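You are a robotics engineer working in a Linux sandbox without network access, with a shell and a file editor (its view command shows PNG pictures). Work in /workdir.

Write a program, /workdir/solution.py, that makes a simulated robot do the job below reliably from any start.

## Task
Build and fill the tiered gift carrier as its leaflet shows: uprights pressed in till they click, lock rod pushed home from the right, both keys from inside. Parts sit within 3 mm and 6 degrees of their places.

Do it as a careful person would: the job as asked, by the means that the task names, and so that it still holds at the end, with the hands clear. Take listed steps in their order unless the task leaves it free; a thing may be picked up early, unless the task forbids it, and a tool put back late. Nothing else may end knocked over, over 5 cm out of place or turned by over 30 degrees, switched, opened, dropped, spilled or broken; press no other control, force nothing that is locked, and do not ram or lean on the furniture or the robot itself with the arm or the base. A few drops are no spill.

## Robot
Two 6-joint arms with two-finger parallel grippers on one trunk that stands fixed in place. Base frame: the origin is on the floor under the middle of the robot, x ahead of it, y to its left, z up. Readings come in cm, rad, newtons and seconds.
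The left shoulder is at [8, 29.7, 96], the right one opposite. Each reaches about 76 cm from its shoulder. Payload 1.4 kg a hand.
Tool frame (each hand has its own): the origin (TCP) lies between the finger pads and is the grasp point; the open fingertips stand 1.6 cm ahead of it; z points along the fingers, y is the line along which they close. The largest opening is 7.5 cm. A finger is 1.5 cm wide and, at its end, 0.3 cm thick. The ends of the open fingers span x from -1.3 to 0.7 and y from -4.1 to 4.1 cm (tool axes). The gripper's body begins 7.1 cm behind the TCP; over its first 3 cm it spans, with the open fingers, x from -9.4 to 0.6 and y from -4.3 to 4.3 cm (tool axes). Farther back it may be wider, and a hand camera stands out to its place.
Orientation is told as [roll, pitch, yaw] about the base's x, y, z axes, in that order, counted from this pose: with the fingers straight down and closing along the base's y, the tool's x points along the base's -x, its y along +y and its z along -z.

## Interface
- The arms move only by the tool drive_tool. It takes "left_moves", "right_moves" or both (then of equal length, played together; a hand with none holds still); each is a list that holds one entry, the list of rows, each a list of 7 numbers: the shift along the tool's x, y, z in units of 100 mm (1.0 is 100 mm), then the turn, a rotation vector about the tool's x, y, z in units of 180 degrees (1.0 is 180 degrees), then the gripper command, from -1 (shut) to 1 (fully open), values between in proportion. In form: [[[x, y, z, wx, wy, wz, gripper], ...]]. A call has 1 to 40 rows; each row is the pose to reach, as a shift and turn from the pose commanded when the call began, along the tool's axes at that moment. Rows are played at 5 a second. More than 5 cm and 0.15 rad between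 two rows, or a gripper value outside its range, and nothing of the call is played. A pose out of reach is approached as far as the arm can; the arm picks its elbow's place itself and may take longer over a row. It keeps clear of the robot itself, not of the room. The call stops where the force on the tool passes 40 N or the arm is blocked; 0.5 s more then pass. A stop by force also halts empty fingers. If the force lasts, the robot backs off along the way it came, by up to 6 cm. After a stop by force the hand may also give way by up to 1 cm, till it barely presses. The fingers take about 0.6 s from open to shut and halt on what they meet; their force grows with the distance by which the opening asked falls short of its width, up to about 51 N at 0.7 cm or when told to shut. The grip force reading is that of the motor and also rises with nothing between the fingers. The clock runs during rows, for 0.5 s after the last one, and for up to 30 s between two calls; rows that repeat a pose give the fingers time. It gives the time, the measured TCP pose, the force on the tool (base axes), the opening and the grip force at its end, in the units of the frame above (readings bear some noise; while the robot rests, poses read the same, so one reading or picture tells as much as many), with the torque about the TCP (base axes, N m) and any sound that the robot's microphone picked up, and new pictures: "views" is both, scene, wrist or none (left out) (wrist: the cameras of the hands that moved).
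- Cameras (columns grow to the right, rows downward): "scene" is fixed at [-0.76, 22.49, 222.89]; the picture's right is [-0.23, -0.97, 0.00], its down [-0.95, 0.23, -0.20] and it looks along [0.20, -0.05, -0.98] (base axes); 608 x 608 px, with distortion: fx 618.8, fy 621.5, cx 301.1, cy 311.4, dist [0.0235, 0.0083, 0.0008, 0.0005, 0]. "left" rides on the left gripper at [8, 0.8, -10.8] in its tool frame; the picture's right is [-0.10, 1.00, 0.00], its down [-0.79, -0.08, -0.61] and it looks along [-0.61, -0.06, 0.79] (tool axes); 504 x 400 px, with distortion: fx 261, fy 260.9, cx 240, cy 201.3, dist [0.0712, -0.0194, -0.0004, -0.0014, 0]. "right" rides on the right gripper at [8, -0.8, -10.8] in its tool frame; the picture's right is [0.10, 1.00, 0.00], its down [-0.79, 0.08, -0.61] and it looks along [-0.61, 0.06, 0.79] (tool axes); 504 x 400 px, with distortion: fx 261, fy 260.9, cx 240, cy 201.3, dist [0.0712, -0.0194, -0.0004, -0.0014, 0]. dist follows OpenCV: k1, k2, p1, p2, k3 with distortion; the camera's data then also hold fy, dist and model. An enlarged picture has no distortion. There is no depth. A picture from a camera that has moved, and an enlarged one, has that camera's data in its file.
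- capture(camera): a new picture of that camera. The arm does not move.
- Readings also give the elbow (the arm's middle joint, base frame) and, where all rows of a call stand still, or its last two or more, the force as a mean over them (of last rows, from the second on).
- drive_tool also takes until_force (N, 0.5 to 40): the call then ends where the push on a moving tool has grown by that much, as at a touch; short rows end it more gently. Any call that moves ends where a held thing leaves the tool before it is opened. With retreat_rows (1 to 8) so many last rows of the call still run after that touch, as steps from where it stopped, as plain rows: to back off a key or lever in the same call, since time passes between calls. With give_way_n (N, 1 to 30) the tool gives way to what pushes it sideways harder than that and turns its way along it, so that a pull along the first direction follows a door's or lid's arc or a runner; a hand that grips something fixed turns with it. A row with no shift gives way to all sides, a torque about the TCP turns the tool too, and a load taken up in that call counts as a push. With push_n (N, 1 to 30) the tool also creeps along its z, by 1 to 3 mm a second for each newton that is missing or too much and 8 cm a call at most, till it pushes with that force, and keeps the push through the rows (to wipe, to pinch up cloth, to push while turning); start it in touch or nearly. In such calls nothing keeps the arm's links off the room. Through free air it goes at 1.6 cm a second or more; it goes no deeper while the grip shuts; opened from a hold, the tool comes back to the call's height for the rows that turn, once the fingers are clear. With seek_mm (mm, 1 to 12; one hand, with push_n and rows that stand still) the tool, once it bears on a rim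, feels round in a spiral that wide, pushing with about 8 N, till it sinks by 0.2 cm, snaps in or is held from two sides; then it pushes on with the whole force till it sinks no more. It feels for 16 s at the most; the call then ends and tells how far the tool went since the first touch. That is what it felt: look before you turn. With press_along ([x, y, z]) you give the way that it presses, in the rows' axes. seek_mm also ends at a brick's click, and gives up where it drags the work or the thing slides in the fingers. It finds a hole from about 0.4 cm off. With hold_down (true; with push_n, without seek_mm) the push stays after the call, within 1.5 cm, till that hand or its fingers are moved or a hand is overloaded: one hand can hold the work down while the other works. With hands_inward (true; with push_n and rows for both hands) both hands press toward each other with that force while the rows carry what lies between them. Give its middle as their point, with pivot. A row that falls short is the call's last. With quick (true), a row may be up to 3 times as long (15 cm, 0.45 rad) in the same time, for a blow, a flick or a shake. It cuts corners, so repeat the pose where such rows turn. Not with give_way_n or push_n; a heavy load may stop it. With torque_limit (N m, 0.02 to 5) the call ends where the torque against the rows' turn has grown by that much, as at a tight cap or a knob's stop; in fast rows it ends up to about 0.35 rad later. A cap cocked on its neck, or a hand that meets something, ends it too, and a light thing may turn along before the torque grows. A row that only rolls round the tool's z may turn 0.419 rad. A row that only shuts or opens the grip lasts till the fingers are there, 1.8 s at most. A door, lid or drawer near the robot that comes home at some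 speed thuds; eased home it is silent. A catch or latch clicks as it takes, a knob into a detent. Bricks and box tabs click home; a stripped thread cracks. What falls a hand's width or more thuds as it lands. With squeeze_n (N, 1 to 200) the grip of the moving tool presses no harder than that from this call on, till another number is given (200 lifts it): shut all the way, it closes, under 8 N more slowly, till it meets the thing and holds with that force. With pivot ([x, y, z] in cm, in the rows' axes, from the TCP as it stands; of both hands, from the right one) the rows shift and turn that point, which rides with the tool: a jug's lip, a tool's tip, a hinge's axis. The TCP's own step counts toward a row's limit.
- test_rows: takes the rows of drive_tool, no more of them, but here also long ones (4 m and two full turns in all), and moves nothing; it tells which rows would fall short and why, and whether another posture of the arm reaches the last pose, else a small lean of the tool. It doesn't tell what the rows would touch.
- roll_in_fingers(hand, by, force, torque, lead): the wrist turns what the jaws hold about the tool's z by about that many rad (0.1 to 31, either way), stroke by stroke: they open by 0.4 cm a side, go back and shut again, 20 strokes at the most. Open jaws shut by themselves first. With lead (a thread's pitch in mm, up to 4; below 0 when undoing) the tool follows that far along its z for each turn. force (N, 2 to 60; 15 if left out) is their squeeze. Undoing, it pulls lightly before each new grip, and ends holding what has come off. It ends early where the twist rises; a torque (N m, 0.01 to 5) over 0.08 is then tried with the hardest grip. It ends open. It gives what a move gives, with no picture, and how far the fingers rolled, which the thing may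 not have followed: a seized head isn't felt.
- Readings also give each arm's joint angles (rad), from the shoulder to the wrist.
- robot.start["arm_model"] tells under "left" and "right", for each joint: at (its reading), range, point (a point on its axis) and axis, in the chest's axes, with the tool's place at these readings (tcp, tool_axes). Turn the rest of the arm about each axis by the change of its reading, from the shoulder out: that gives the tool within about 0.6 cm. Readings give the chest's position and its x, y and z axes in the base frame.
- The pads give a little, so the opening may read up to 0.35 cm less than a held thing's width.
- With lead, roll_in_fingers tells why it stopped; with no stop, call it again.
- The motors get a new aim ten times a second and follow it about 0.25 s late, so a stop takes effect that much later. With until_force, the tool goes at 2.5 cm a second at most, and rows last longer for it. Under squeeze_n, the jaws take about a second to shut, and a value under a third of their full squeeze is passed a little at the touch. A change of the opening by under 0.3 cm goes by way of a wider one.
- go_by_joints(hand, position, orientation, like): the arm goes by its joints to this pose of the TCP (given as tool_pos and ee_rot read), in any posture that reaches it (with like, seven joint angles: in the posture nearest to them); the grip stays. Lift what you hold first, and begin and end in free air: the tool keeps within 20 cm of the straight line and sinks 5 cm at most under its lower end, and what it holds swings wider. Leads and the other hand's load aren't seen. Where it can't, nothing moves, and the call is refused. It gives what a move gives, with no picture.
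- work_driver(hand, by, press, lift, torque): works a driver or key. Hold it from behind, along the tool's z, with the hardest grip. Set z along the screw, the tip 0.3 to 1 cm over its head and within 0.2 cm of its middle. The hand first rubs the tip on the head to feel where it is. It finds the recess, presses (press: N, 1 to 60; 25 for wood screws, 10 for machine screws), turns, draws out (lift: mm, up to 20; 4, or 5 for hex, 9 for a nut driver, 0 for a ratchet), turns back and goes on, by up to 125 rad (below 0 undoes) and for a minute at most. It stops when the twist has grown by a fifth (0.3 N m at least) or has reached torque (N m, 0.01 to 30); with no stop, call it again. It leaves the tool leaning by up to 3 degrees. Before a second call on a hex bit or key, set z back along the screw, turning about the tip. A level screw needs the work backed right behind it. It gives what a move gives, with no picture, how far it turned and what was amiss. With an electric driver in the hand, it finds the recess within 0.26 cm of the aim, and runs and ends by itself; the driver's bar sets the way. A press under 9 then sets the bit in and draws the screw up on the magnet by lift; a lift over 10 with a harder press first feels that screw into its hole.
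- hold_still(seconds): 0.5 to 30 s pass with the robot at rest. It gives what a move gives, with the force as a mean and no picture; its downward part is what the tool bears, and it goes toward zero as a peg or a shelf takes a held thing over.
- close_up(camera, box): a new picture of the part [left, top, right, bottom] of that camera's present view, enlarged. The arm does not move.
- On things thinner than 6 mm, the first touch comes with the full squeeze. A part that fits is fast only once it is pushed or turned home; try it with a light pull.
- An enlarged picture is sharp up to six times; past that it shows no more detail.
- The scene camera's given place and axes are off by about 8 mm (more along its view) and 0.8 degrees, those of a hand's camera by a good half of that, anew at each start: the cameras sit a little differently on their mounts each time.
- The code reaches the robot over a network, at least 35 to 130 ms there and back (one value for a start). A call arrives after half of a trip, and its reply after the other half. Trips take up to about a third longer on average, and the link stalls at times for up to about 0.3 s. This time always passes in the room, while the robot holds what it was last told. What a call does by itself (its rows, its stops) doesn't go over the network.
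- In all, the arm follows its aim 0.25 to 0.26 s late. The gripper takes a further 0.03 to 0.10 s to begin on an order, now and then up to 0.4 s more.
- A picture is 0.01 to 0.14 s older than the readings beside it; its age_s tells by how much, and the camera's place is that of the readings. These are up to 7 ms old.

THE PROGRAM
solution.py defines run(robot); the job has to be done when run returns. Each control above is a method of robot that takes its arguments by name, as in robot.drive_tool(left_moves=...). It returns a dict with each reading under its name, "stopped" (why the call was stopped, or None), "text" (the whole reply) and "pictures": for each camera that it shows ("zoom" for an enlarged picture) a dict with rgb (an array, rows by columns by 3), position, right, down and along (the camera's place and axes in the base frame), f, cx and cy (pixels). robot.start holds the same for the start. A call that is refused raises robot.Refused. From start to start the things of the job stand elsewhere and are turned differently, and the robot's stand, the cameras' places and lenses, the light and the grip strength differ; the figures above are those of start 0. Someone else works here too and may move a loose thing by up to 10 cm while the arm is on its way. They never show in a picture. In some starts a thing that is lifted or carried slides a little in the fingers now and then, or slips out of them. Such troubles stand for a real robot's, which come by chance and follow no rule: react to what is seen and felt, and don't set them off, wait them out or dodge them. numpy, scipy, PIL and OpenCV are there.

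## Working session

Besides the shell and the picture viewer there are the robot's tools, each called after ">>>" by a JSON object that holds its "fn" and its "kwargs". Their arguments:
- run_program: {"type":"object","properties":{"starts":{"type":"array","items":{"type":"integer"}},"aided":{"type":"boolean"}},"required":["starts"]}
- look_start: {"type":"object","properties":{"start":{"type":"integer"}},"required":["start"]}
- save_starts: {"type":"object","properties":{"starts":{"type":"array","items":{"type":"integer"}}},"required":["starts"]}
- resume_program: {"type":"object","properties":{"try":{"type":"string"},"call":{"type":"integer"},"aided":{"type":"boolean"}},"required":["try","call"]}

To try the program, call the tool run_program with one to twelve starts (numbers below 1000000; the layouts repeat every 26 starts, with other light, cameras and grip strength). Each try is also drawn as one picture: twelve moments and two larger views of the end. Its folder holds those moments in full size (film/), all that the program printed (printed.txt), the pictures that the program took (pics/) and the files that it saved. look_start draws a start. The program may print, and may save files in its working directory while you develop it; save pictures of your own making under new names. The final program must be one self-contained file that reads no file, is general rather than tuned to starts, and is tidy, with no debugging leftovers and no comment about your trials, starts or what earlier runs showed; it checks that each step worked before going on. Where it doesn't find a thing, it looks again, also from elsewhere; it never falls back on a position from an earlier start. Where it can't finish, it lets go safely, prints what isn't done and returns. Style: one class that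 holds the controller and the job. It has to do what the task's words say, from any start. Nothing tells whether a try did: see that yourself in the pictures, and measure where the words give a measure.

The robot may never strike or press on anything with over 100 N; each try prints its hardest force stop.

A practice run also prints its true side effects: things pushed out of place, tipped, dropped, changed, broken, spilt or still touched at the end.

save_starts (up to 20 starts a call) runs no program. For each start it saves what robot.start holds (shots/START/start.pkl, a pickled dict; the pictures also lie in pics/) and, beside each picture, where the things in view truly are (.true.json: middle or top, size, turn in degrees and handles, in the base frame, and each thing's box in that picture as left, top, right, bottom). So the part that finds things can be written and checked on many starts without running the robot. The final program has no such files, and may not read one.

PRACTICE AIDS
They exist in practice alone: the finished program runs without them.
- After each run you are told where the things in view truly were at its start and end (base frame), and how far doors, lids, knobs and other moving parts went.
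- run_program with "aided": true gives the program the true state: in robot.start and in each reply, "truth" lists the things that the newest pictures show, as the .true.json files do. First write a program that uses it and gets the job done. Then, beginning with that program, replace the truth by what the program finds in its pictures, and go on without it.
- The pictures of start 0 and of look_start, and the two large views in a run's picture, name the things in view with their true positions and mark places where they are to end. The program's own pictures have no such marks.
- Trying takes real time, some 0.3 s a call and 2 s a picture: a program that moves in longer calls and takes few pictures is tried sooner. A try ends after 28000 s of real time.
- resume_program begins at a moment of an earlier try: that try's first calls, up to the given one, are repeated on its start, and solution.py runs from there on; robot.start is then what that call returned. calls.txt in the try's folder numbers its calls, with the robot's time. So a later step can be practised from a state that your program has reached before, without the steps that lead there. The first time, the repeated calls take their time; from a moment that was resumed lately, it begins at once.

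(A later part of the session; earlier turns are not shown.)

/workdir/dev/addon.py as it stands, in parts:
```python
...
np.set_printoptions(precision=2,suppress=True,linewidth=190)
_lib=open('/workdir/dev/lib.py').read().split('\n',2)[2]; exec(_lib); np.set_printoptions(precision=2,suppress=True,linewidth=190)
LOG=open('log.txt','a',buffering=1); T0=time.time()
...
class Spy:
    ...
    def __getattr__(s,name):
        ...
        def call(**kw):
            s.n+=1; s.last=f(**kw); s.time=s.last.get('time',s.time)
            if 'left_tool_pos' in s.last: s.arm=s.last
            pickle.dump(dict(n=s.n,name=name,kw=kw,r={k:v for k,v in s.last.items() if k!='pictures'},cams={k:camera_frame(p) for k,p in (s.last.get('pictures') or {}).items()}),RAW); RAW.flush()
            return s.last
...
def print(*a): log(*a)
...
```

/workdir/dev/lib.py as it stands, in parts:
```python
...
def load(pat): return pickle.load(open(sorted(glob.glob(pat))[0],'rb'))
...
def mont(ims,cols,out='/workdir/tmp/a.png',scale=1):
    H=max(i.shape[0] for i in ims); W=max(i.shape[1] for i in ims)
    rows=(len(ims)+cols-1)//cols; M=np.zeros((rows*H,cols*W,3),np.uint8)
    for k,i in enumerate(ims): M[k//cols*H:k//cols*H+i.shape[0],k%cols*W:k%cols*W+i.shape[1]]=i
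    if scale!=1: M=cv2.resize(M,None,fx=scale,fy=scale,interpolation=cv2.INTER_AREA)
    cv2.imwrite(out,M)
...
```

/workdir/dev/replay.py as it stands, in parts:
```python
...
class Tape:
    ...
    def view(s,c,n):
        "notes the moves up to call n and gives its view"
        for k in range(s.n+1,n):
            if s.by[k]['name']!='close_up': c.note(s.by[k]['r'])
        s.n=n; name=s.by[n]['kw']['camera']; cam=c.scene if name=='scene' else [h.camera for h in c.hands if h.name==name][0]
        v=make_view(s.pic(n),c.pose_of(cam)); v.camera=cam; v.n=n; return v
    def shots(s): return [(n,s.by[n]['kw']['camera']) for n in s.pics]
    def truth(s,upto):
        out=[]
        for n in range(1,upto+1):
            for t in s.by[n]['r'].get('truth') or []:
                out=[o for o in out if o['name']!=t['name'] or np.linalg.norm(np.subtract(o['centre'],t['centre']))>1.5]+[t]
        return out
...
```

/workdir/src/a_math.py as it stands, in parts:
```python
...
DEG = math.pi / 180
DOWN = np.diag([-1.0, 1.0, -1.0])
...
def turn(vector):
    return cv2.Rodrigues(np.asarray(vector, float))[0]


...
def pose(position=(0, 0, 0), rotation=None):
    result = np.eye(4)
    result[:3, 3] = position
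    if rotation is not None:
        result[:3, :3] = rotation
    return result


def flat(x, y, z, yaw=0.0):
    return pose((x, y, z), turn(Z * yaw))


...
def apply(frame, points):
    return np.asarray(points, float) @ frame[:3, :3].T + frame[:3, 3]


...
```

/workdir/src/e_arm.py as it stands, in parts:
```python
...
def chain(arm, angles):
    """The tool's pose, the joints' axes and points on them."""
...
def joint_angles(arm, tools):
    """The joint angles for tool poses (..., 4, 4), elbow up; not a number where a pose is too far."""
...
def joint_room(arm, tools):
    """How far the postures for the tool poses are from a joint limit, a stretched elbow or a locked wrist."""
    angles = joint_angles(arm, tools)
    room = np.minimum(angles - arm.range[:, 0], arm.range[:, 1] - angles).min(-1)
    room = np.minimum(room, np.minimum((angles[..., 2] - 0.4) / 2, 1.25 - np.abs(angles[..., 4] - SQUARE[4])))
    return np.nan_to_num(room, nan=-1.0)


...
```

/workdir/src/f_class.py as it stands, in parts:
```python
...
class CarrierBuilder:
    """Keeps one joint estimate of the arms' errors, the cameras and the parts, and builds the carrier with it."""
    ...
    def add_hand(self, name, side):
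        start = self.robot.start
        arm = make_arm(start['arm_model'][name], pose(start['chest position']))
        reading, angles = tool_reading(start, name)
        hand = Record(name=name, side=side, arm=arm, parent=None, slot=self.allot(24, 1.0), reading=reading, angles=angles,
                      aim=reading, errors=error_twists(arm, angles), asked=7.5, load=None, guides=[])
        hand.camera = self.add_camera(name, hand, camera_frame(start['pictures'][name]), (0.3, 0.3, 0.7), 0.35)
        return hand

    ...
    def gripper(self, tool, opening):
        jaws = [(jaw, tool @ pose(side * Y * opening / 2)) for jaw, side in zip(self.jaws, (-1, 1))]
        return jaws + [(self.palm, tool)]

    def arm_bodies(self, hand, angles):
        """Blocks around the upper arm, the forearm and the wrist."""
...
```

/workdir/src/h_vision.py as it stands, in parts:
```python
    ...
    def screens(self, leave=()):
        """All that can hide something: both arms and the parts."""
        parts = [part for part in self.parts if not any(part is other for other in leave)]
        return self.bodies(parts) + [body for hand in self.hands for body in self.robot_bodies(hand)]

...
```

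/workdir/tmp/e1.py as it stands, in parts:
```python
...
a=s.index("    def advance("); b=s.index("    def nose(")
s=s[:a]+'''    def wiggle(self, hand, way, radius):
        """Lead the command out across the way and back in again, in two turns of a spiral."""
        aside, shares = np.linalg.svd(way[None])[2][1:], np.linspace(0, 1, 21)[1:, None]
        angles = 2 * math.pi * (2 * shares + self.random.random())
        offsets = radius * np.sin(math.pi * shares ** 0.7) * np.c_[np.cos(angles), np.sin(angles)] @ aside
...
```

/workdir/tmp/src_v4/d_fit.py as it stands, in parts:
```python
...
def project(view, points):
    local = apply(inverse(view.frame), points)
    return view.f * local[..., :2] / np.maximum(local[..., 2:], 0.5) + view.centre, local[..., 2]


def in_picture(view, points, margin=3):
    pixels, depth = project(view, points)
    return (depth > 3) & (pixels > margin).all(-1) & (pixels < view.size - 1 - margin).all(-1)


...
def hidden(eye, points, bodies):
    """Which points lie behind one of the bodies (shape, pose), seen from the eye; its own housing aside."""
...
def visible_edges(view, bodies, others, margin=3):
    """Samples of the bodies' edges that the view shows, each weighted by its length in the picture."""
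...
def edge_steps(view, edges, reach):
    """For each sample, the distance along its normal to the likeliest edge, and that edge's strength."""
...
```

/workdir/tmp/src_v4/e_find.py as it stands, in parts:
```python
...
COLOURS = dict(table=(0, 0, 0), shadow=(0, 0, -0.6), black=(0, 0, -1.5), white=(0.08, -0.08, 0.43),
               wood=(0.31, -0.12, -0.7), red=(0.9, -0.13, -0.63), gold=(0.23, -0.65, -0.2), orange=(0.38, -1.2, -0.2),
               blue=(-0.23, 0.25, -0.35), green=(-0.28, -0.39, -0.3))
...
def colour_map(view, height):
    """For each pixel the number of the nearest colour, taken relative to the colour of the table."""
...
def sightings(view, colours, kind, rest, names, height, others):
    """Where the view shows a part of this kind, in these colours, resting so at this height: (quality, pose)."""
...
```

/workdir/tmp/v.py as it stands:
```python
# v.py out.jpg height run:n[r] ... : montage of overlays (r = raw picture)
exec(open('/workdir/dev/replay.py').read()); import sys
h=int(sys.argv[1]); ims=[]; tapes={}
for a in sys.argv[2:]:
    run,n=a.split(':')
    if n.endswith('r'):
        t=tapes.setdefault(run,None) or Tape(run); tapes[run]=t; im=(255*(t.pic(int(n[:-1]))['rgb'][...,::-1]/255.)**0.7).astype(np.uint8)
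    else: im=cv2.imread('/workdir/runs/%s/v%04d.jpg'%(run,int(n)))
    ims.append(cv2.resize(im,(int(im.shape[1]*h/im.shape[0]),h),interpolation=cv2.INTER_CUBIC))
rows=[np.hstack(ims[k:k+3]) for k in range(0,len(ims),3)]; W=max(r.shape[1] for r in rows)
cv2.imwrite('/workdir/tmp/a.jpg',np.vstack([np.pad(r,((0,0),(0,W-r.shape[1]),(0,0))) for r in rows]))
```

```bash
cd /workdir && python3 tmp/v.py 420 029_start63:288r 029_start63:296r 029_start63:302; cat src/e_arm.py | sed -n 1,90p; python3 -c "
import pickle,glob
s=pickle.load(open(glob.glob('/workdir/shots/*/start.pkl')[0],'rb'))
for j in s['arm_model']['left'].items(): print(str(j)[:900])"
```

```text
# ---------------------------------------------------------------- the arm's geometry

JOINTS = [0, 1, 3, 4, 5, 6]
STIFFNESS = np.array([80, 80, 80, 11, 11, 11]) * 100.0
SQUARE = np.array([0, 0, 1, 1, 1, 0]) * math.pi / 2
INWARD = 1.22  # how far a shoulder may swing inward before the elbow meets the trunk


def chain(arm, angles):
    """The tool's pose, the joints' axes and points on them."""
    motion, axes, points = np.eye(4), [], []
    for axis, point, change in zip(arm.axes, arm.points, angles - arm.at):
        axes.append(motion[:3, :3] @ axis)
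        points.append(apply(motion, point))
        swing = turn(axis * change)
        motion = motion @ pose(point - swing @ point, swing)
    return motion @ arm.tool, np.array(axes), np.array(points)


def make_arm(model, chest):
    """The arm's model, restated for the square posture: upper arm up, forearm ahead, fingers down."""
    arm = Record(at=np.array(model['at'])[JOINTS], axes=np.array([unit(model['axis'][k]) for k in JOINTS]),
                 points=apply(chest, np.array(model['point'])[JOINTS]),
                 tool=chest @ pose(model['tcp'], Rotation.from_matrix(np.array(model['tool_axes']).T).as_matrix()))
    tool, axes, points = chain(arm, SQUARE)
    wrist = np.array([points[5, 0], points[5, 1], points[4, 2]])
    limits = np.array(model['range'])[JOINTS]
    limits[0, 1] = min(limits[0, 1], INWARD)
    return Record(at=SQUARE, axes=axes, points=points, tool=tool, wrist=wrist, range=limits,
                  wrist_in_tool=apply(inverse(tool), wrist))


def joint_angles(arm, tools):
    """The joint angles for tool poses (..., 4, 4), elbow up; not a number where a pose is too far."""
    foot, shoulder, elbow, knuckle = arm.points[:4]
    wrist = tools[..., :3, :3] @ arm.wrist_in_tool + tools[..., :3, 3] - foot
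    heading = np.arctan2(wrist[..., 1], wrist[..., 0])
    rows = tools[..., :3, :3] @ DOWN
    cos, sin = np.cos(heading)[..., None], np.sin(heading)[..., None]
    out, across = cos * rows[..., 0, :] + sin * rows[..., 1, :], cos * rows[..., 1, :] - sin * rows[..., 0, :]
    pitch, roll = np.arctan2(out[..., 2], rows[..., 2, 2]), -np.arcsin(np.clip(across[..., 2], -1, 1))
    spin = np.arctan2(across[..., 0], across[..., 1])
    drop = knuckle[2] - arm.wrist[2]
    ahead = np.hypot(wrist[..., 0], wrist[..., 1]) + drop * np.sin(pitch) - (shoulder[0] - foot[0])
    above = wrist[..., 2] + drop * np.cos(pitch) - (shoulder[2] - foot[2])
    upper, fore = np.linalg.norm(elbow - shoulder), np.linalg.norm(knuckle - elbow)
    cosine = (ahead ** 2 + above ** 2 - upper ** 2 - fore ** 2) / (2 * upper * fore)
    bend = np.arccos(np.where(np.abs(cosine) < 1, cosine, np.nan))
    lean = np.arctan2(ahead, above) - np.arctan2(fore * np.sin(bend), upper + fore * cosine)
    bend = bend - math.atan2(knuckle[0] - elbow[0], knuckle[2] - elbow[2])
    signs = np.sign(arm.axes[range(6), (2, 1, 1, 1, 0, 2)])
    return SQUARE + signs * np.stack([heading, lean, bend, pitch - lean - bend, roll, spin], axis=-1)


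def joint_room(arm, tools):
    """How far the postures for the tool poses are from a joint limit, a stretched elbow or a locked wrist."""
    angles = joint_angles(arm, tools)
    room = np.minimum(angles - arm.range[:, 0], arm.range[:, 1] - angles).min(-1)
    room = np.minimum(room, np.minimum((angles[..., 2] - 0.4) / 2, 1.25 - np.abs(angles[..., 4] - SQUARE[4])))
    return np.nan_to_num(room, nan=-1.0)


def cramp(room):
    """What it costs to work with so little room in the joints."""
    return 0.06 / np.maximum(room - 0.04, 0.01)


def error_twists(arm, angles):
    """How the true tool differs from its reading (6, 24), for errors of one standard deviation each.

    They are: the joints' zero points, their sag under weight, the arm's mounting, and what remains at the tool.
    """
    tool, axes, points = chain(arm, angles)
    joints = np.c_[np.cross(points, axes), axes].T * DEG
    levers = (np.cross(apply(tool, (-4, 0, -9)) - points, -Z) * axes).sum(1)
    return np.c_[joints * (1.0, 1.0, 1.0, 1.8, 1.8, 2.2), joints * levers * (0, 0.015, 0.02, 0.06, 0.06, 0.06),
                 freedom(pose(arm.points[0]), 0.12, 0.12), freedom(tool, 0.09, 0.18)]


def bends(arm, angles, point, force):
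    """How far the joints' commands must lead them to press with a force (N) at a point."""
    _, axes, points = chain(arm, angles)
    return (np.cross(point - points, force) * axes).sum(1) / STIFFNESS


def tool_reading(reply, name):
    rotation = Rotation.from_euler('xyz', reply[name + '_ee_rot']).as_matrix() @ DOWN
    return pose(reply[name + '_tool_pos'], rotation), np.array(reply[name + '_joint angles'])[JOINTS]
('at', [0.00855, 0.06632, 0.0, 1.71112, 1.36328, 1.56347, 0.00925])
('range', [[-2.58309, 3.01942], [-1.53589, 2.05949], [0.0, 0.0], [0.03491, 3.05433], [-1.53589, 1.53589], [0.03491, 3.10669], [-2.05949, 2.05949]])
('point', [[6.0, 30.0, -4.09], [8.0, 29.98, 0.0], [8.0, 29.98, 0.0], [9.75, 29.97, 26.34], [34.96, 29.75, 27.19], [38.91, 29.72, 19.79], [34.97, 29.73, 16.26]])
('axis', [[0.0, 0.0, -1.0], [0.0085, 1.0, 0.0], [0.0, 0.0, 0.0], [0.0085, 1.0, 0.0], [0.0085, 1.0, 0.0], [1.0, -0.0085, 0.0009], [-0.0008, 0.0074, 1.0]])
('slides', [False, False, False, False, False, False, False])
('tcp', [30.58, 29.63, 3.16])
('tool_axes', [[-1.0, -0.0008, -0.0008], [-0.0008, 1.0, -0.0074], [0.0008, -0.0074, -1.0]])
```

View /workdir/tmp/a.jpg

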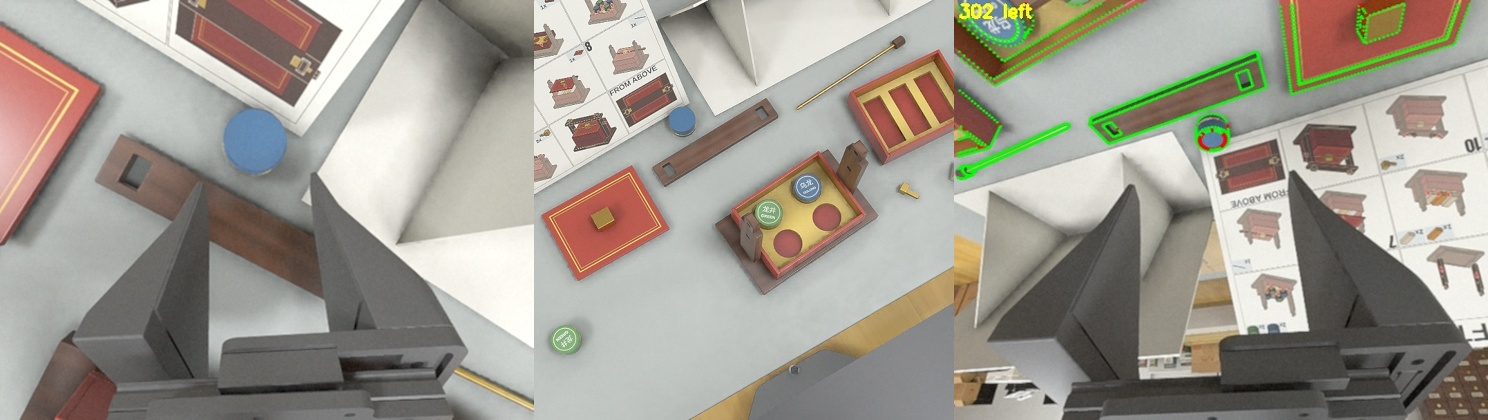

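```bash
cd /workdir && sed -n 120,205p src/d_fit.py; cat > tmp/s1.py <<'E'
exec(open('/workdir/dev/replay.py').read())
t=Tape('029_start56'); c=CarrierBuilder(t)
for n in (9,10,11):
    v=t.view(c,n); col=colour_map(v,74)
    for k in ('bar','upright'):
        K=c.kinds[k]
        print(n,k,[(round(q,2),apply(F,K.shape.middle).round(1)) for q,F in sightings(v,col,K,K.rest,K.colours,74,c.screens())])
E
python3 tmp/s1.py
```

```text
    before, here, after = before[rows, best], here[rows, best], after[rows, best]
    steps = offsets[1:-1][best] + 0.25 * (after - before) / np.maximum(2 * here - before - after, 1e-9)
    return steps, here ** 2 / (here ** 2 + 0.025 ** 2) * (worth.max(1) > 0)


def search(view, bodies, twists, others):
    """Likely values of the freedoms, best first, from a swarm that settles on ever sharper edge maps."""
    random = np.random.default_rng(0)
    edges = visible_edges(view, bodies, others, -20)
    keep = np.argsort(random.random(len(edges.owner)) / edges.weight)[:300]
    if len(keep) < 8:
        return []
    rates = edges.rates[keep] @ twists[edges.owner[keep]]
    gains, axes = np.linalg.svd(rates.reshape(2 * len(keep), -1) / math.sqrt(len(keep)), full_matrices=False)[1:]
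    count = min(7, (gains > 0.8).sum())
    if not count:
        return []
    gains, axes = gains[:count], axes[:count]
    rates, pixels = (rates @ axes.T).astype(np.float32), edges.pixels[keep].astype(np.float32)
    bins = np.round(np.arctan2(*edges.normals[keep].T[::-1]) / math.pi * BINS).astype(np.int32) % BINS

    def leaders(swarm, blur, number, gap):
        maps, step = edge_maps(view, blur)
        columns, rows = (np.clip((pixels[:, k] + 0.5 + swarm.astype(np.float32) @ rates[:, k].T) / step + 1,
                                 0, maps.shape[2 - k] - 1).astype(np.int32) for k in (0, 1))
        scores = maps.ravel()[(bins * maps.shape[1] + rows) * maps.shape[2] + columns].mean(1)
        order = swarm[np.argsort(0.003 * (swarm ** 2).sum(1) - scores)[:600]]
        free, chosen = np.ones(len(order), bool), []
        while free.any() and len(chosen) < number:
            chosen.append(free.argmax())
            free &= np.linalg.norm((order - order[chosen[-1]]) * gains, axis=1) > gap
        return order[chosen]

    size = int(np.clip(150 * np.prod(np.maximum(gains / 2, 1)), 300, 1500))
    swarm = random.normal(size=(3 * size, count)) * 1.2
    for blur in [blur for blur in (16, 8, 4, 2) if blur <= max(2, gains[0] / 3)] + [1]:
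        for spread in (1.2, 0.6):
            best = leaders(swarm, blur, 40, 0.7 * blur)
            noise = random.normal(size=(size, count)) * np.minimum(spread * blur / gains, 0.6) / math.sqrt(count / 3)
            parents = random.integers(len(best), size=size) * random.integers(1, 3, size) // 2
            swarm = np.vstack([best, best[parents] + noise])
    return list(leaders(swarm, 1, 3, 3.0) @ axes)


def settle(view, posed, twists, others, values, heeded):
    """Draw the bodies' edges onto those of the picture, starting from these values of the freedoms."""
    for reach in (3.0, 2.0, 1.5, 1.5):
        edges = visible_edges(view, posed(values), others)
        if len(edges.owner) < 8:
            return None
        rows = (edges.normals[:, None] @ edges.rates @ twists[edges.owner])[:, 0]
        steps, trust = edge_steps(view, edges, reach)
        amounts = np.bincount(edges.owner, edges.weight, len(twists))
        share = trust * edges.weight * (heeded / (1 + amounts / 60))[edges.owner]
        change = np.zeros(len(values))
        for _ in range(4):
            weights = share / (1 + ((steps - rows @ change) / (0.6 * reach)) ** 2) ** 2
            information = rows.T @ (rows * weights[:, None]) + np.eye(len(values))
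            change = np.linalg.solve(information, rows.T @ (weights * steps) - values)
        values = values + change
    support = np.bincount(edges.owner, edges.weight * trust * (np.abs(steps - rows @ change) < 1.5), len(twists))
    return Record(values=values, spread=np.linalg.inv(information), amounts=amounts,
                  matches=support / np.maximum(amounts, 5),
                  merit=support.sum() / (amounts.sum() + 10) - 0.003 * values @ values / len(twists))


def fit(view, posed, twists, others=(), least=0.0):
    """The values of the freedoms (each of unit variance) that lay the bodies' edges best on the view; or None.

    posed(values) gives the bodies (shape, pose), and twists (body, 6, freedom) how they move with the values.
    Bodies that match less than `least` have no say.
    """
    rest = np.zeros(twists.shape[2])
    results = [settle(view, posed, twists, others, values, 1.0) for values in search(view, posed(rest), twists, others) + [rest]]
    best = max((result for result in results if result), key=lambda result: result.merit, default=None)
    if best and best.matches.min() < least:
        return settle(view, posed, twists, others, best.values, best.matches >= least)
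    return best


def fit_alone(view, shape, frame, twists, others=()):
    """The pose of one body that fits the view best, and how well it does."""
    result = fit(view, lambda values: [(shape, screw(twists @ values) @ frame)], twists[None], others)
    if result is None:
        return frame, 0.0
    return screw(twists @ result.values) @ frame, result.matches[0]
9 bar [(np.float64(0.0), array([43.5, -0.3, 74.6])), (np.float64(0.6), array([52.8, -0.7, 74.4])), (np.float64(0.24), array([ 54. , -10.8,  74.5]))]
9 upright [(np.float64(0.0), array([43.5,  1.2, 74.6])), (np.float64(0.55), array([52.7, -3. , 74.6])), (np.float64(0.34), array([ 53.8, -11.3,  74.6]))]
10 bar [(np.float64(0.81), array([52.6, -1. , 74.5])), (np.float64(0.31), array([ 53.6, -10.3,  74.5])), (np.float64(0.36), array([74.2, 15.4, 74.7]))]
10 upright [(np.float64(0.79), array([52.7, -2.1, 74.6])), (np.float64(0.3), array([77.9,  6.1, 74.3])), (np.float64(0.32), array([ 53.5, -10.5,  74.6])), (np.float64(0.36), array([73. , 16.2, 74.6]))]
11 bar [(np.float64(0.83), array([52.6, -1. , 74.5])), (np.float64(0.32), array([ 53.5, -10.3,  74.5]))]
11 upright [(np.float64(0.83), array([52.7, -2.4, 74.5])), (np.float64(0.29), array([ 53.7, -10.9,  74.5])), (np.float64(0.42), array([73.5, 16.6, 74.6])), (np.float64(0.24), array([67. , 30.7, 74.7]))]
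```

>>> {"fn": "save_starts", "kwargs": {"starts": [52,53,55,58,59,62,78,79,80,81,82,83,84,85,86,87,88,89,90,104]}}

```text
shots/52: start.pkl, pics/000_scene.true.json, pics/000_right.true.json, pics/000_left.true.json
shots/53: start.pkl, pics/000_scene.true.json, pics/000_right.true.json, pics/000_left.true.json
shots/55: start.pkl, pics/000_scene.true.json, pics/000_right.true.json, pics/000_left.true.json
shots/58: start.pkl, pics/000_scene.true.json, pics/000_right.true.json, pics/000_left.true.json
shots/59: start.pkl, pics/000_scene.true.json, pics/000_right.true.json, pics/000_left.true.json
shots/62: start.pkl, pics/000_scene.true.json, pics/000_right.true.json, pics/000_left.true.json
shots/78: start.pkl, pics/000_scene.true.json, pics/000_right.true.json, pics/000_left.true.json
shots/79: start.pkl, pics/000_scene.true.json, pics/000_right.true.json, pics/000_left.true.json
shots/80: start.pkl, pics/000_scene.true.json, pics/000_right.true.json, pics/000_left.true.json
shots/81: start.pkl, pics/000_scene.true.json, pics/000_right.true.json, pics/000_left.true.json
shots/82: start.pkl, pics/000_scene.true.json, pics/000_right.true.json, pics/000_left.true.json
shots/83: start.pkl, pics/000_scene.true.json, pics/000_right.true.json, pics/000_left.true.json
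shots/84: start.pkl, pics/000_scene.true.json, pics/000_right.true.json, pics/000_left.true.json
shots/85: start.pkl, pics/000_scene.true.json, pics/000_right.true.json, pics/000_left.true.json
shots/86: start.pkl, pics/000_scene.true.json, pics/000_right.true.json, pics/000_left.true.json
shots/87: start.pkl, pics/000_scene.true.json, pics/000_right.true.json, pics/000_left.true.json
shots/88: start.pkl, pics/000_scene.true.json, pics/000_right.true.json, pics/000_left.true.json
shots/89: start.pkl, pics/000_scene.true.json, pics/000_right.true.json, pics/000_left.true.json
shots/90: start.pkl, pics/000_scene.true.json, pics/000_right.true.json, pics/000_left.true.json
shots/104: start.pkl, pics/000_scene.true.json, pics/000_right.true.json, pics/000_left.true.json
```

>>> {"fn": "save_starts", "kwargs": {"starts": [105,106,107,108,109,110,111,112,113,114,115,116,130,131,132,133,134,135,136,137]}}

```text
shots/105: start.pkl, pics/000_scene.true.json, pics/000_right.true.json, pics/000_left.true.json
shots/106: start.pkl, pics/000_scene.true.json, pics/000_right.true.json, pics/000_left.true.json
shots/107: start.pkl, pics/000_scene.true.json, pics/000_right.true.json, pics/000_left.true.json
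shots/108: start.pkl, pics/000_scene.true.json, pics/000_right.true.json, pics/000_left.true.json
shots/109: start.pkl, pics/000_scene.true.json, pics/000_right.true.json, pics/000_left.true.json
shots/110: start.pkl, pics/000_scene.true.json, pics/000_right.true.json, pics/000_left.true.json
shots/111: start.pkl, pics/000_scene.true.json, pics/000_right.true.json, pics/000_left.true.json
shots/112: start.pkl, pics/000_scene.true.json, pics/000_right.true.json, pics/000_left.true.json
shots/113: start.pkl, pics/000_scene.true.json, pics/000_right.true.json, pics/000_left.true.json
shots/114: start.pkl, pics/000_scene.true.json, pics/000_right.true.json, pics/000_left.true.json
shots/115: start.pkl, pics/000_scene.true.json, pics/000_right.true.json, pics/000_left.true.json
shots/116: start.pkl, pics/000_scene.true.json, pics/000_right.true.json, pics/000_left.true.json
shots/130: start.pkl, pics/000_scene.true.json, pics/000_right.true.json, pics/000_left.true.json
shots/131: start.pkl, pics/000_scene.true.json, pics/000_right.true.json, pics/000_left.true.json
shots/132: start.pkl, pics/000_scene.true.json, pics/000_right.true.json, pics/000_left.true.json
shots/133: start.pkl, pics/000_scene.true.json, pics/000_right.true.json, pics/000_left.true.json
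shots/134: start.pkl, pics/000_scene.true.json, pics/000_right.true.json, pics/000_left.true.json
shots/135: start.pkl, pics/000_scene.true.json, pics/000_right.true.json, pics/000_left.true.json
shots/136: start.pkl, pics/000_scene.true.json, pics/000_right.true.json, pics/000_left.true.json
shots/137: start.pkl, pics/000_scene.true.json, pics/000_right.true.json, pics/000_left.true.json
```

```bash
cd /workdir && python3 - <<'E'
exec(open('/workdir/dev/lib.py').read())
ims=[]
for d in sorted(glob.glob('shots/*'),key=lambda d:int(d.split('/')[1])):
    n=int(d.split('/')[1]); s=pickle.load(open(d+'/start.pkl','rb')); p=s['pictures']['scene']
    if n>=52:
        print(n,np.round(p['position']).astype(int),int(p['f']),int(np.median(p['rgb'])),end=' | ')
        im=cv2.resize(np.array(p['rgb'])[...,::-1],(200,200),interpolation=cv2.INTER_AREA); cv2.putText(im,str(n),(3,16),0,0.6,(0,255,255),2); ims.append(im)
mont(ims,8,'tmp/a.jpg')
E
```

```text
52 [ -7  20 221] 668 130 | 53 [ 23   0 189] 544 125 | 55 [ 11  28 183] 467 168 | 58 [ 23  19 186] 569 120 | 59 [  9  34 218] 695 110 | 62 [  4  74 144] 641 148 | 78 [  5 -22 183] 611 151 | 79 [ 16 -35 185] 547 143 | 80 [  0  33 185] 491 131 | 81 [ -2  18 217] 724 147 | 82 [ -4 -19 187] 501 132 | 83 [ -4  16 219] 649 135 | 84 [ 10  -5 222] 696 152 | 85 [  1   9 221] 730 141 | 86 [-10  29 217] 706 137 | 87 [ -4 -14 219] 755 110 | 88 [ 10  20 183] 513 129 | 89 [  8  80 139] 664 108 | 90 [  6  34 219] 630 135 | 104 [ 13  -9 188] 477 142 | 105 [ 23  51 168] 513 137 | 106 [ 15 -15 186] 509 146 | 107 [  1  27 218] 719 130 | 108 [ -2  15 225] 677 141 | 109 [-55 -86 210] 820 106 | 110 [  6  22 218] 701 130 | 111 [ -1  29 217] 697 162 | 112 [ -3  37 218] 701 142 | 113 [-19  50 201] 764 131 | 114 [ 17   5 188] 464 134 | 115 [ 19  15 189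] 446 133 | 116 [-62 110 187] 820 89 | 130 [  7 -18 184] 483 137 | 131 [ 10   9 184] 540 116 | 132 [ -7  10 221] 612 152 | 133 [  4  25 219] 712 88 | 134 [  3  33 222] 655 138 | 135 [  1  21 219] 625 120 | 136 [ 24 -31 187] 603 146 | 137 [  2  28 218] 688 125 | 
```

View /workdir/tmp/a.jpg

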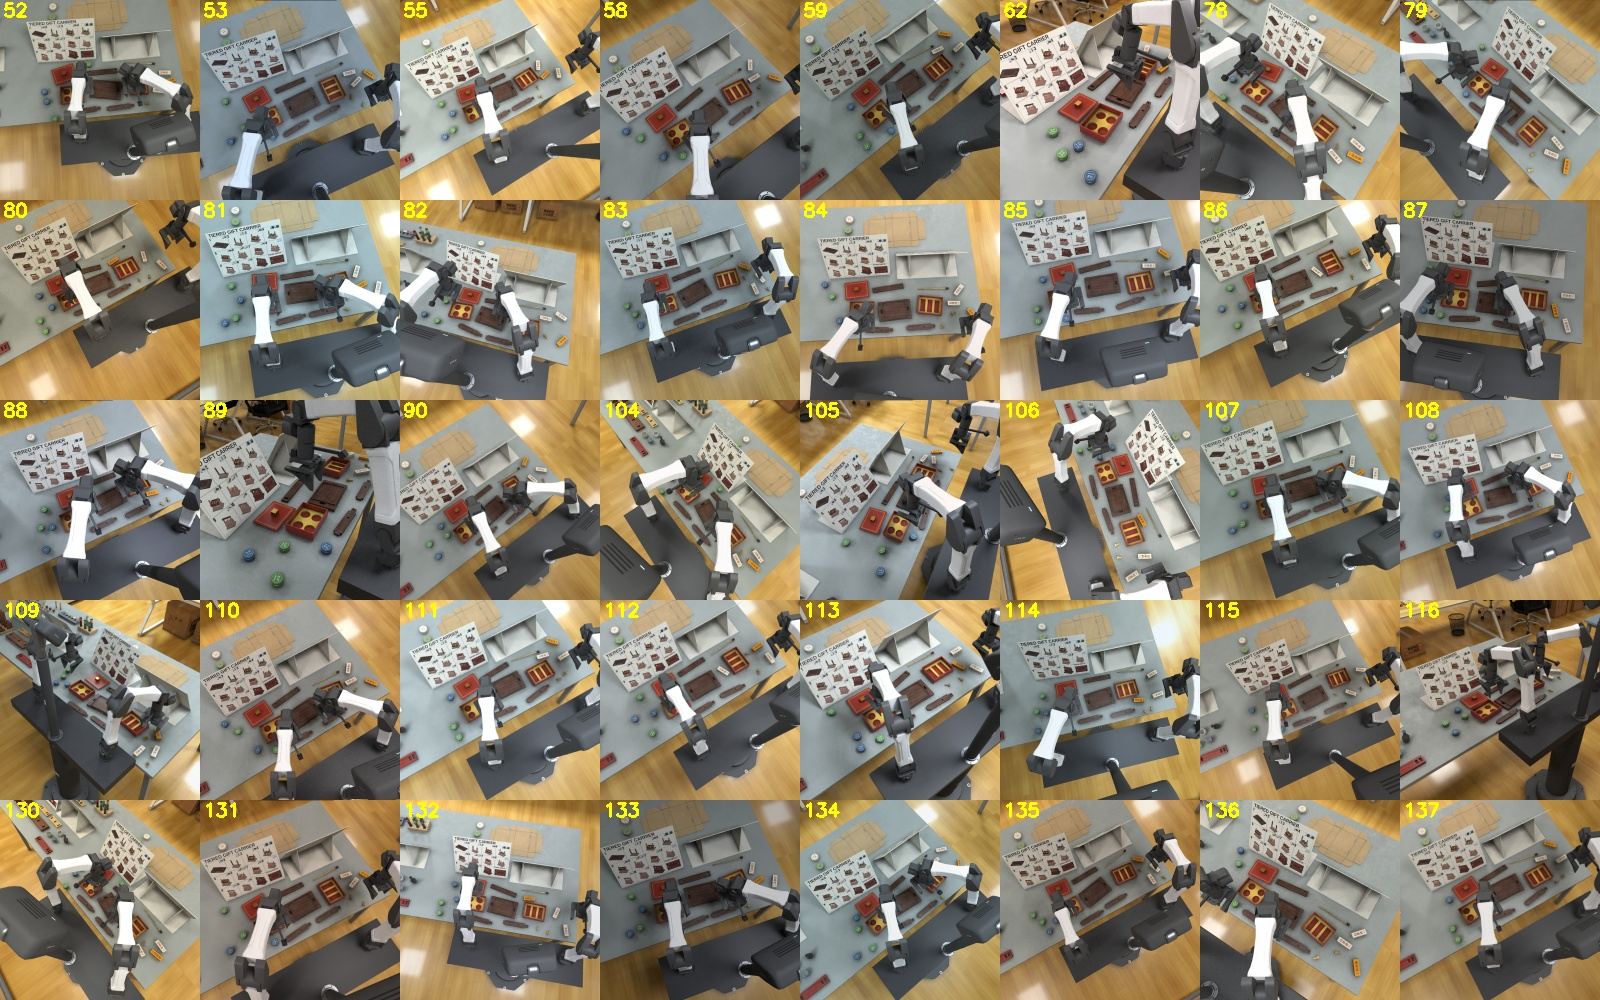

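```bash
cd /workdir && cat > tmp/park.py <<'E'
exec(open('/workdir/dev/replay.py').read())
t=Tape('029_start56'); c=CarrierBuilder(t)
cams=[(-8,72,150),(4,74,144),(8,80,139),(23,51,168),(-19,50,201),(-62,110,187),(15,83,196),(12,-85,142),(-55,-86,210),(16,-35,185),(3,34,218)]
P=np.array([(x,y,z) for x in range(28,60,4) for y in range(-40,41,4) for z in (75,88)],float); w=np.exp(-(P[:,1]/25)**2)
print(cams)
for hd in (45,65,90,115,135):
  for r,z,tilt in ((25,100,0),(18,92,0),(25,105,60),(36,100,0)):
    row=[]
    for cam in cams:
        h=c.hands[int(cam[1]<0)]; foot=h.arm.points[0]
        T=flat(*foot[:2],z,hd*DEG*h.side)@pose(X*r,turn(-Y*tilt*DEG)@DOWN)
        q=joint_angles(h.arm,T); B=c.gripper(T,5)+c.arm_bodies(h,q)
        row.append((hidden(np.array(cam,float),P,B)*w).sum()/w.sum())
    print(hd,r,z,tilt,'room %.2f'%joint_room(h.arm,T),'elbow',chain(h.arm,q)[2][2].round(),np.round(100*np.array(row)).astype(int))
E
python3 tmp/park.py
```

```text
[(-8, 72, 150), (4, 74, 144), (8, 80, 139), (23, 51, 168), (-19, 50, 201), (-62, 110, 187), (15, 83, 196), (12, -85, 142), (-55, -86, 210), (16, -35, 185), (3, 34, 218)]
45 25 100 0 room 0.14 elbow [  9.  33. 122.] [78 83 67  0  8 46  9 84 39  0  0]
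45 18 92 0 room 0.45 elbow [  5.  29. 122.] [88 88 89  0  5 72  2 66 49  0  0]
45 25 105 60 room 0.69 elbow [ -7.  17. 114.] [87 74 62  0  5 69  1 41 43  0  0]
45 36 100 0 room -0.01 elbow [ 17.  41. 119.] [59 82 66  0  3 35  7 75 19  0  0]
65 25 100 0 room 0.14 elbow [  8.  34. 122.] [93 99 99  0  4 59  0 78 38  0  0]
65 18 92 0 room 0.45 elbow [  5.  28. 122.] [80 53 49  0  3 81  0 22 45  0  0]
65 25 105 60 room 0.69 elbow [ -1.  14. 114.] [79 40 28  0  2 76  0  8 43  0  0]
65 36 100 0 room -0.01 elbow [ 13.  44. 119.] [61 81 99  0  1 32  0 96 14  0  0]
90 25 100 0 room 0.14 elbow [  6.  34. 122.] [70  6  0  0  1 77  0  0 32  0  0]
90 18 92 0 room 0.45 elbow [  6.  28. 122.] [37  0  0  0  2 79  0  0 40  0  0]
90 25 105 60 room 0.69 elbow [  6.  12. 114.] [35  0  0  0  1 79  0  0 42  0  0]
90 36 100 0 room -0.01 elbow [  6.  46. 119.] [30  1  0  0  0 42  0  0  6  0  0]
115 25 100 0 room 0.14 elbow [  4.  34. 122.] [ 7  0  0  0  1 62  0  0 22  0  0]
115 18 92 0 room 0.45 elbow [  7.  28. 122.] [ 7  0  0  0  2 53  0  0 30  0  0]
115 25 105 60 room 0.58 elbow [ 14.  14. 114.] [ 8  1  0  0 10 54  0  0 38  0  0]
115 36 100 0 room -0.01 elbow [ -1.  44. 119.] [ 0  0  0  0  0 34  0  0  3  0  0]
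135 25 100 0 room 0.14 elbow [  3.  33. 122.] [ 6  0  0  0  0 34  0  0 16  0  0]
135 18 92 0 room 0.23 elbow [  7.  29. 122.] [12  0  0  0  3 35  0  0 22  0  0]
135 25 105 60 room 0.23 elbow [ 19.  17. 114.] [25  9  3  0 15 38  2  1 26  2  4]
135 36 100 0 room -0.01 elbow [ -5.  41. 119.] [ 0  0  0  0  0 15  0  0  1  0  0]
```

```bash
cd /workdir && cat > tmp/ident.py <<'E'
# statistics of true and false sightings in the survey views
exec(open('/workdir/dev/replay.py').read()); import sys
from scipy.linalg import eigh
def feats(view,shape,F,others):
    e=visible_edges(view,[(shape,F)],others)
    if len(e.owner)<8: return 0,0,0
    st,tr=edge_steps(view,e,1.5); s=tr*(np.abs(st)<1.5); w=e.weight; m=(w*s).sum()/max(w.sum(),5)
    M=(e.normals*w[:,None]).T@e.normals; S=(e.normals*(w*s)[:,None]).T@e.normals
    return m,eigh(S+m*np.eye(2),M+np.eye(2))[0][0],w.sum()
def area(view,col,shape,F,names,others):
    ins=np.zeros(col.shape,np.uint8)
    for piece in shape.pieces: cv2.fillConvexPoly(ins,cv2.convexHull(project(view,apply(F,piece))[0].round().astype(np.int32)),1)
    px=view.f/project(view,apply(F,shape.middle))[1]; away=cv2.distanceTransform(1-ins,cv2.DIST_L2,3)/px
    want=np.isin(col,[list(COLOURS).index(n) for n in names]); band=(away>0.25)&(away<1.0)
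    return want[ins>0].mean() if ins.any() else 0,want[band].mean() if band.any() else 0,(col[band]>1).mean() if band.any() else 0
out=[]
for run in sys.argv[2:]:
    t=Tape(run); c=CarrierBuilder(t); n1=int(os.path.basename(sorted(glob.glob(t.d+'/ck_*'))[0]).split('_')[1]); T=t.truth(n1)
    L=[(k,apply(F,c.kinds[k].shape.middle)) for k,F in filter(None,map(from_truth,T))]
    for n,cam in [x for x in t.shots() if 2<x[0]<n1][:7]:
        v=t.view(c,n); col=colour_map(v,74); sorts={(p.name,*p.colours):p for p in c.parts}
        for sort,p in sorts.items():
            for q,F in sightings(v,col,p.kind,p.kind.rest,p.colours,74,c.screens()):
                m=apply(F,p.shape.middle); d=min([np.linalg.norm((m-l)[:2]) for k,l in L if k==p.name]+[99]); near=min(L,key=lambda x:np.linalg.norm(m-x[1]))
                out.append(dict(run=run,n=n,cam=cam,kind=p.name,q=q,d=d,near=near[0],dn=np.linalg.norm(m-near[1]),f=feats(v,p.shape,F,c.screens()),a=area(v,col,p.shape,F,p.colours,()),shown=in_picture(v,apply(F,p.shape.hull)).mean(),m=m,F=F))
pickle.dump(out,open(sys.argv[1],'wb'))
E
export OMP_NUM_THREADS=1 OPENBLAS_NUM_THREADS=1
(time python3 tmp/ident.py tmp/id1.pkl 029_start27 029_start54 029_start56 029_start57 029_start60 029_start61 029_start63 029_start64 025_start11 025_start8) 2>&1 | tail -4 &
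(time python3 tmp/ident.py tmp/id2.pkl 028_start2 028_start29 028_start33 028_start36 028_start38 028_start5 028_start9 027_start4 027_start7 027_start10) 2>&1 | tail -4; wait
```

```text
real	6m11.250s
user	6m5.708s
sys	0m1.232s

real	6m11.553s
user	6m6.410s
sys	0m1.071s
```

```bash
cd /workdir && cat > tmp/id3.py <<'E'
import pickle,numpy as np
np.set_printoptions(precision=2,suppress=True,linewidth=200)
D=pickle.load(open('tmp/id1.pkl','rb'))+pickle.load(open('tmp/id2.pkl','rb'))
for k in 'base round slotted lid bar upright rod finger tin key'.split():
    E=[e for e in D if e['kind']==k and e['q']>0.55]
    T=[e for e in E if e['d']<4 and e['near']==k]; F=[e for e in E if not(e['d']<4 and e['near']==k)]
    def st(L,f): return np.percentile([f(e) for e in L],[3,25,50,75,100]) if L else ''
    print(k,len(T),len(F),'false near:',{n:sum(e['near']==n and e['dn']<4 for e in F) for n in set(e['near'] for e in F if e['dn']<4)},'far',sum(e['dn']>=4 for e in F))
    for name,f in (('q',lambda e:e['q']),('weak',lambda e:e['f'][1]),('amt',lambda e:e['f'][2]),('in',lambda e:e['a'][0]),('band',lambda e:e['a'][1])):
        print('   %5s'%name,st(T,f),st(F,f))
E
python3 tmp/id3.py
```

```text
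base 91 2 false near: {} far 2
       q [0.58 0.66 0.75 0.88 0.96] [0.65 0.65 0.65 0.65 0.65]
    weak [0.61 0.73 0.82 0.89 0.95] [0.9 0.9 0.9 0.9 0.9]
     amt [311.51 432.84 487.1  568.32 652.19] [292.13 292.27 292.44 292.6  292.76]
      in [0.84 0.91 0.93 0.95 0.97] [0.89 0.9  0.9  0.9  0.9 ]
    band [0.   0.   0.   0.01 0.27] [0. 0. 0. 0. 0.]
round 68 67 false near: {'slotted': np.int64(61), 'lid': np.int64(5)} far 1
       q [0.59 0.73 0.89 0.95 0.98] [0.56 0.6  0.7  0.82 0.89]
    weak [0.63 0.82 0.91 0.97 0.99] [0.52 0.58 0.7  0.81 0.87]
     amt [253.9  415.5  460.43 495.23 554.13] [270.02 377.37 458.2  497.24 531.15]
      in [0.83 0.86 0.88 0.9  0.94] [0.71 0.83 0.85 0.87 0.97]
    band [0.   0.   0.   0.05 0.13] [0.   0.   0.   0.01 0.3 ]
slotted 70 59 false near: {'round': np.int64(55), 'lid': np.int64(4)} far 0
       q [0.58 0.73 0.91 0.98 0.99] [0.55 0.61 0.71 0.75 0.8 ]
    weak [0.53 0.72 0.94 0.97 0.99] [0.5  0.56 0.61 0.67 0.79]
     amt [298.27 398.06 489.96 536.92 657.75] [364.46 481.18 510.59 535.01 604.09]
      in [0.71 0.84 0.86 0.87 0.97] [0.81 0.86 0.87 0.9  0.94]
    band [0.   0.   0.   0.02 0.2 ] [0.   0.   0.   0.04 0.14]
lid 71 72 false near: {'slotted': np.int64(38), 'round': np.int64(31)} far 3
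       q [0.63 0.74 0.88 0.95 0.99] [0.56 0.59 0.61 0.66 0.75]
    weak [0.63 0.81 0.91 0.97 0.99] [0.42 0.51 0.57 0.62 0.79]
     amt [189.13 269.51 379.06 419.63 495.71] [282.37 386.44 435.91 453.43 519.34]
      in [0.52 0.69 0.89 0.95 0.98] [0.74 0.9  0.96 0.97 0.98]
    band [0.   0.   0.   0.06 0.35] [0.   0.03 0.07 0.27 0.45]
bar 93 86 false near: {'upright': np.int64(34), 'base': np.int64(2)} far 50
       q [0.62 0.73 0.87 0.94 0.99] [0.56 0.58 0.63 0.67 0.93]
    weak [0.44 0.68 0.85 0.95 0.99] [0.29 0.43 0.5  0.59 0.85]
     amt [ 80.47 106.77 123.46 158.11 212.48] [ 81.41 121.45 157.12 205.36 238.45]
      in [0.42 0.62 0.73 0.81 0.85] [0.47 0.66 0.69 0.73 0.99]
    band [0.   0.   0.   0.   0.06] [0.   0.   0.   0.   0.57]
upright 48 172 false near: {'bar': np.int64(80)} far 92
       q [0.61 0.75 0.91 0.97 0.98] [0.56 0.68 0.78 0.85 0.99]
    weak [0.57 0.83 0.9  0.94 0.98] [0.26 0.4  0.53 0.69 0.99]
     amt [ 83.66 103.83 118.5  155.47 186.11] [ 59.1   89.92 102.57 131.7  170.81]
      in [0.55 0.83 0.87 0.89 0.92] [0.41 0.63 0.77 0.84 0.9 ]
    band [0. 0. 0. 0. 0.] [0.   0.   0.04 0.08 0.16]
rod 57 138 false near: {'bar': np.int64(16), 'base': np.int64(1), 'upright': np.int64(1)} far 120
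       q [0.57 0.79 0.94 0.97 0.99] [0.56 0.61 0.67 0.7  0.88]
    weak [0.37 0.77 0.93 0.97 0.99] [0.23 0.43 0.51 0.63 0.97]
     amt [ 51.01  71.21  92.36 103.7  110.92] [ 42.1   67.72  82.22 101.15 129.55]
      in [0.39 0.6  0.75 0.84 0.9 ] [0.06 0.4  0.53 0.77 1.  ]
    band [0.   0.   0.   0.   0.06] [0.   0.21 0.44 0.48 0.63]
finger 131 23 false near: {} far 23
       q [0.61 0.73 0.83 0.91 0.99] [0.56 0.59 0.63 0.68 0.86]
    weak [0.51 0.73 0.85 0.93 0.99] [0.24 0.42 0.54 0.63 0.76]
     amt [ 42.55  60.64  72.74  81.21 106.97] [14.39 26.54 32.26 56.7  87.66]
      in [0.52 0.62 0.72 0.89 0.97] [0.2  0.46 0.55 0.74 1.  ]
    band [0.   0.   0.   0.   0.12] [0.01 0.08 0.12 0.24 0.53]
tin 187 13 false near: {} far 13
       q [0.58 0.81 0.91 0.96 0.99] [0.58 0.65 0.73 0.8  0.86]
    weak [0.68 0.85 0.93 0.96 0.99] [0.59 0.72 0.77 0.8  0.87]
     amt [ 46.35  74.14  90.77  94.73 106.13] [33.93 39.44 46.21 52.87 55.6 ]
      in [0.49 0.63 0.7  0.84 0.93] [0.59 0.64 0.83 0.85 0.94]
    band [0.  0.  0.  0.  0.1] [0.   0.   0.02 0.15 0.31]
key 89 18 false near: {'finger': np.int64(3)} far 15
       q [0.62 0.82 0.9  0.94 0.98] [0.56 0.56 0.57 0.62 0.81]
    weak [0.67 0.89 0.93 0.95 0.98] [0.34 0.42 0.46 0.66 0.81]
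     amt [22.29 30.14 35.16 38.25 46.4 ] [ 5.87 16.44 23.28 32.84 39.59]
      in [0.6  0.66 0.68 0.71 0.82] [0.16 0.4  0.72 0.87 0.99]
    band [0.   0.   0.   0.   0.06] [0.   0.04 0.28 0.39 0.54]
```

```bash
cd /workdir && cat > tmp/id3.py <<'E'
import pickle,numpy as np
np.set_printoptions(precision=2,suppress=True,linewidth=200)
D=pickle.load(open('tmp/id1.pkl','rb'))+pickle.load(open('tmp/id2.pkl','rb'))
for run in set(e['run'] for e in D):
    U=[e for e in D if e['run']==run and e['kind']=='upright' and e['dn']>=4 and e['m'][0]<36 and e['q']>0.75]
    u=max(U,key=lambda e:e['q'])['m']
    for e in D:
        if e['run']==run and np.linalg.norm(e['m']-u)<e['dn']: e['near']='upright'; e['dn']=np.linalg.norm(e['m']-u); e['d']=e['dn'] if e['kind']=='upright' else e['d']
for e in D: e['true']=e['d']<5.5 and e['near']==e['kind']
def q2(e):
    m,w,a=e['f']; i,b,_=e['a']
    return (m+w)/2*(0.7+0.3*e['shown'])*min(1,0.5+i)*(1-b)*min(1,0.6+a/60)
for name,q in (('old',lambda e:e['q']),('new',q2)):
  print(name)
  for k in 'base round slotted lid bar upright rod finger tin key'.split():
    E=[e for e in D if e['kind']==k]; F=sorted([(round(q(e),2),e['near'][:3] if e['dn']<5.5 else '-') for e in E if not e['true']])[::-1]
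    best=[]
    for e in sorted([e for e in E if e['true']],key=lambda e:-q(e)):
        if not any(b['run']==e['run'] and np.linalg.norm(b['m']-e['m'])<5 for b in best): best.append(e)
    lost=sum(any(o['true'] and o['run']==e['run'] and o['n']==e['n'] and np.linalg.norm(o['m']-e['m'])<5 and q(o)<q(e) for o in D) for e in E if not e['true'] and q(e)>0.55)
    print('%8s'%k,len(best),'best true',np.percentile([q(e) for e in best],[0,10,50]),'all true',np.percentile([q(e) for e in E if e['true']],[10,25,50]),'wins',lost,'false',' '.join('%.2f%s'%f for f in F[:7]),'n>.6',sum(f[0]>0.6 for f in F),'n>.7',sum(f[0]>0.7 for f in F))
for e in D:
    if not e['true'] and e['dn']>=5.5 and q2(e)>0.68: print(e['run'],e['n'],e['cam'],e['kind'],e['m'],np.array(e['f']),np.array(e['a']),round(q2(e),2))
E
python3 tmp/id3.py
```

```text
Traceback (most recent call last):
  File "/workdir/tmp/id3.py", line 6, in <module>
    u=max(U,key=lambda e:e['q'])['m']
      ~~~^^^^^^^^^^^^^^^^^^^^^^^
ValueError: max() iterable argument is empty
```

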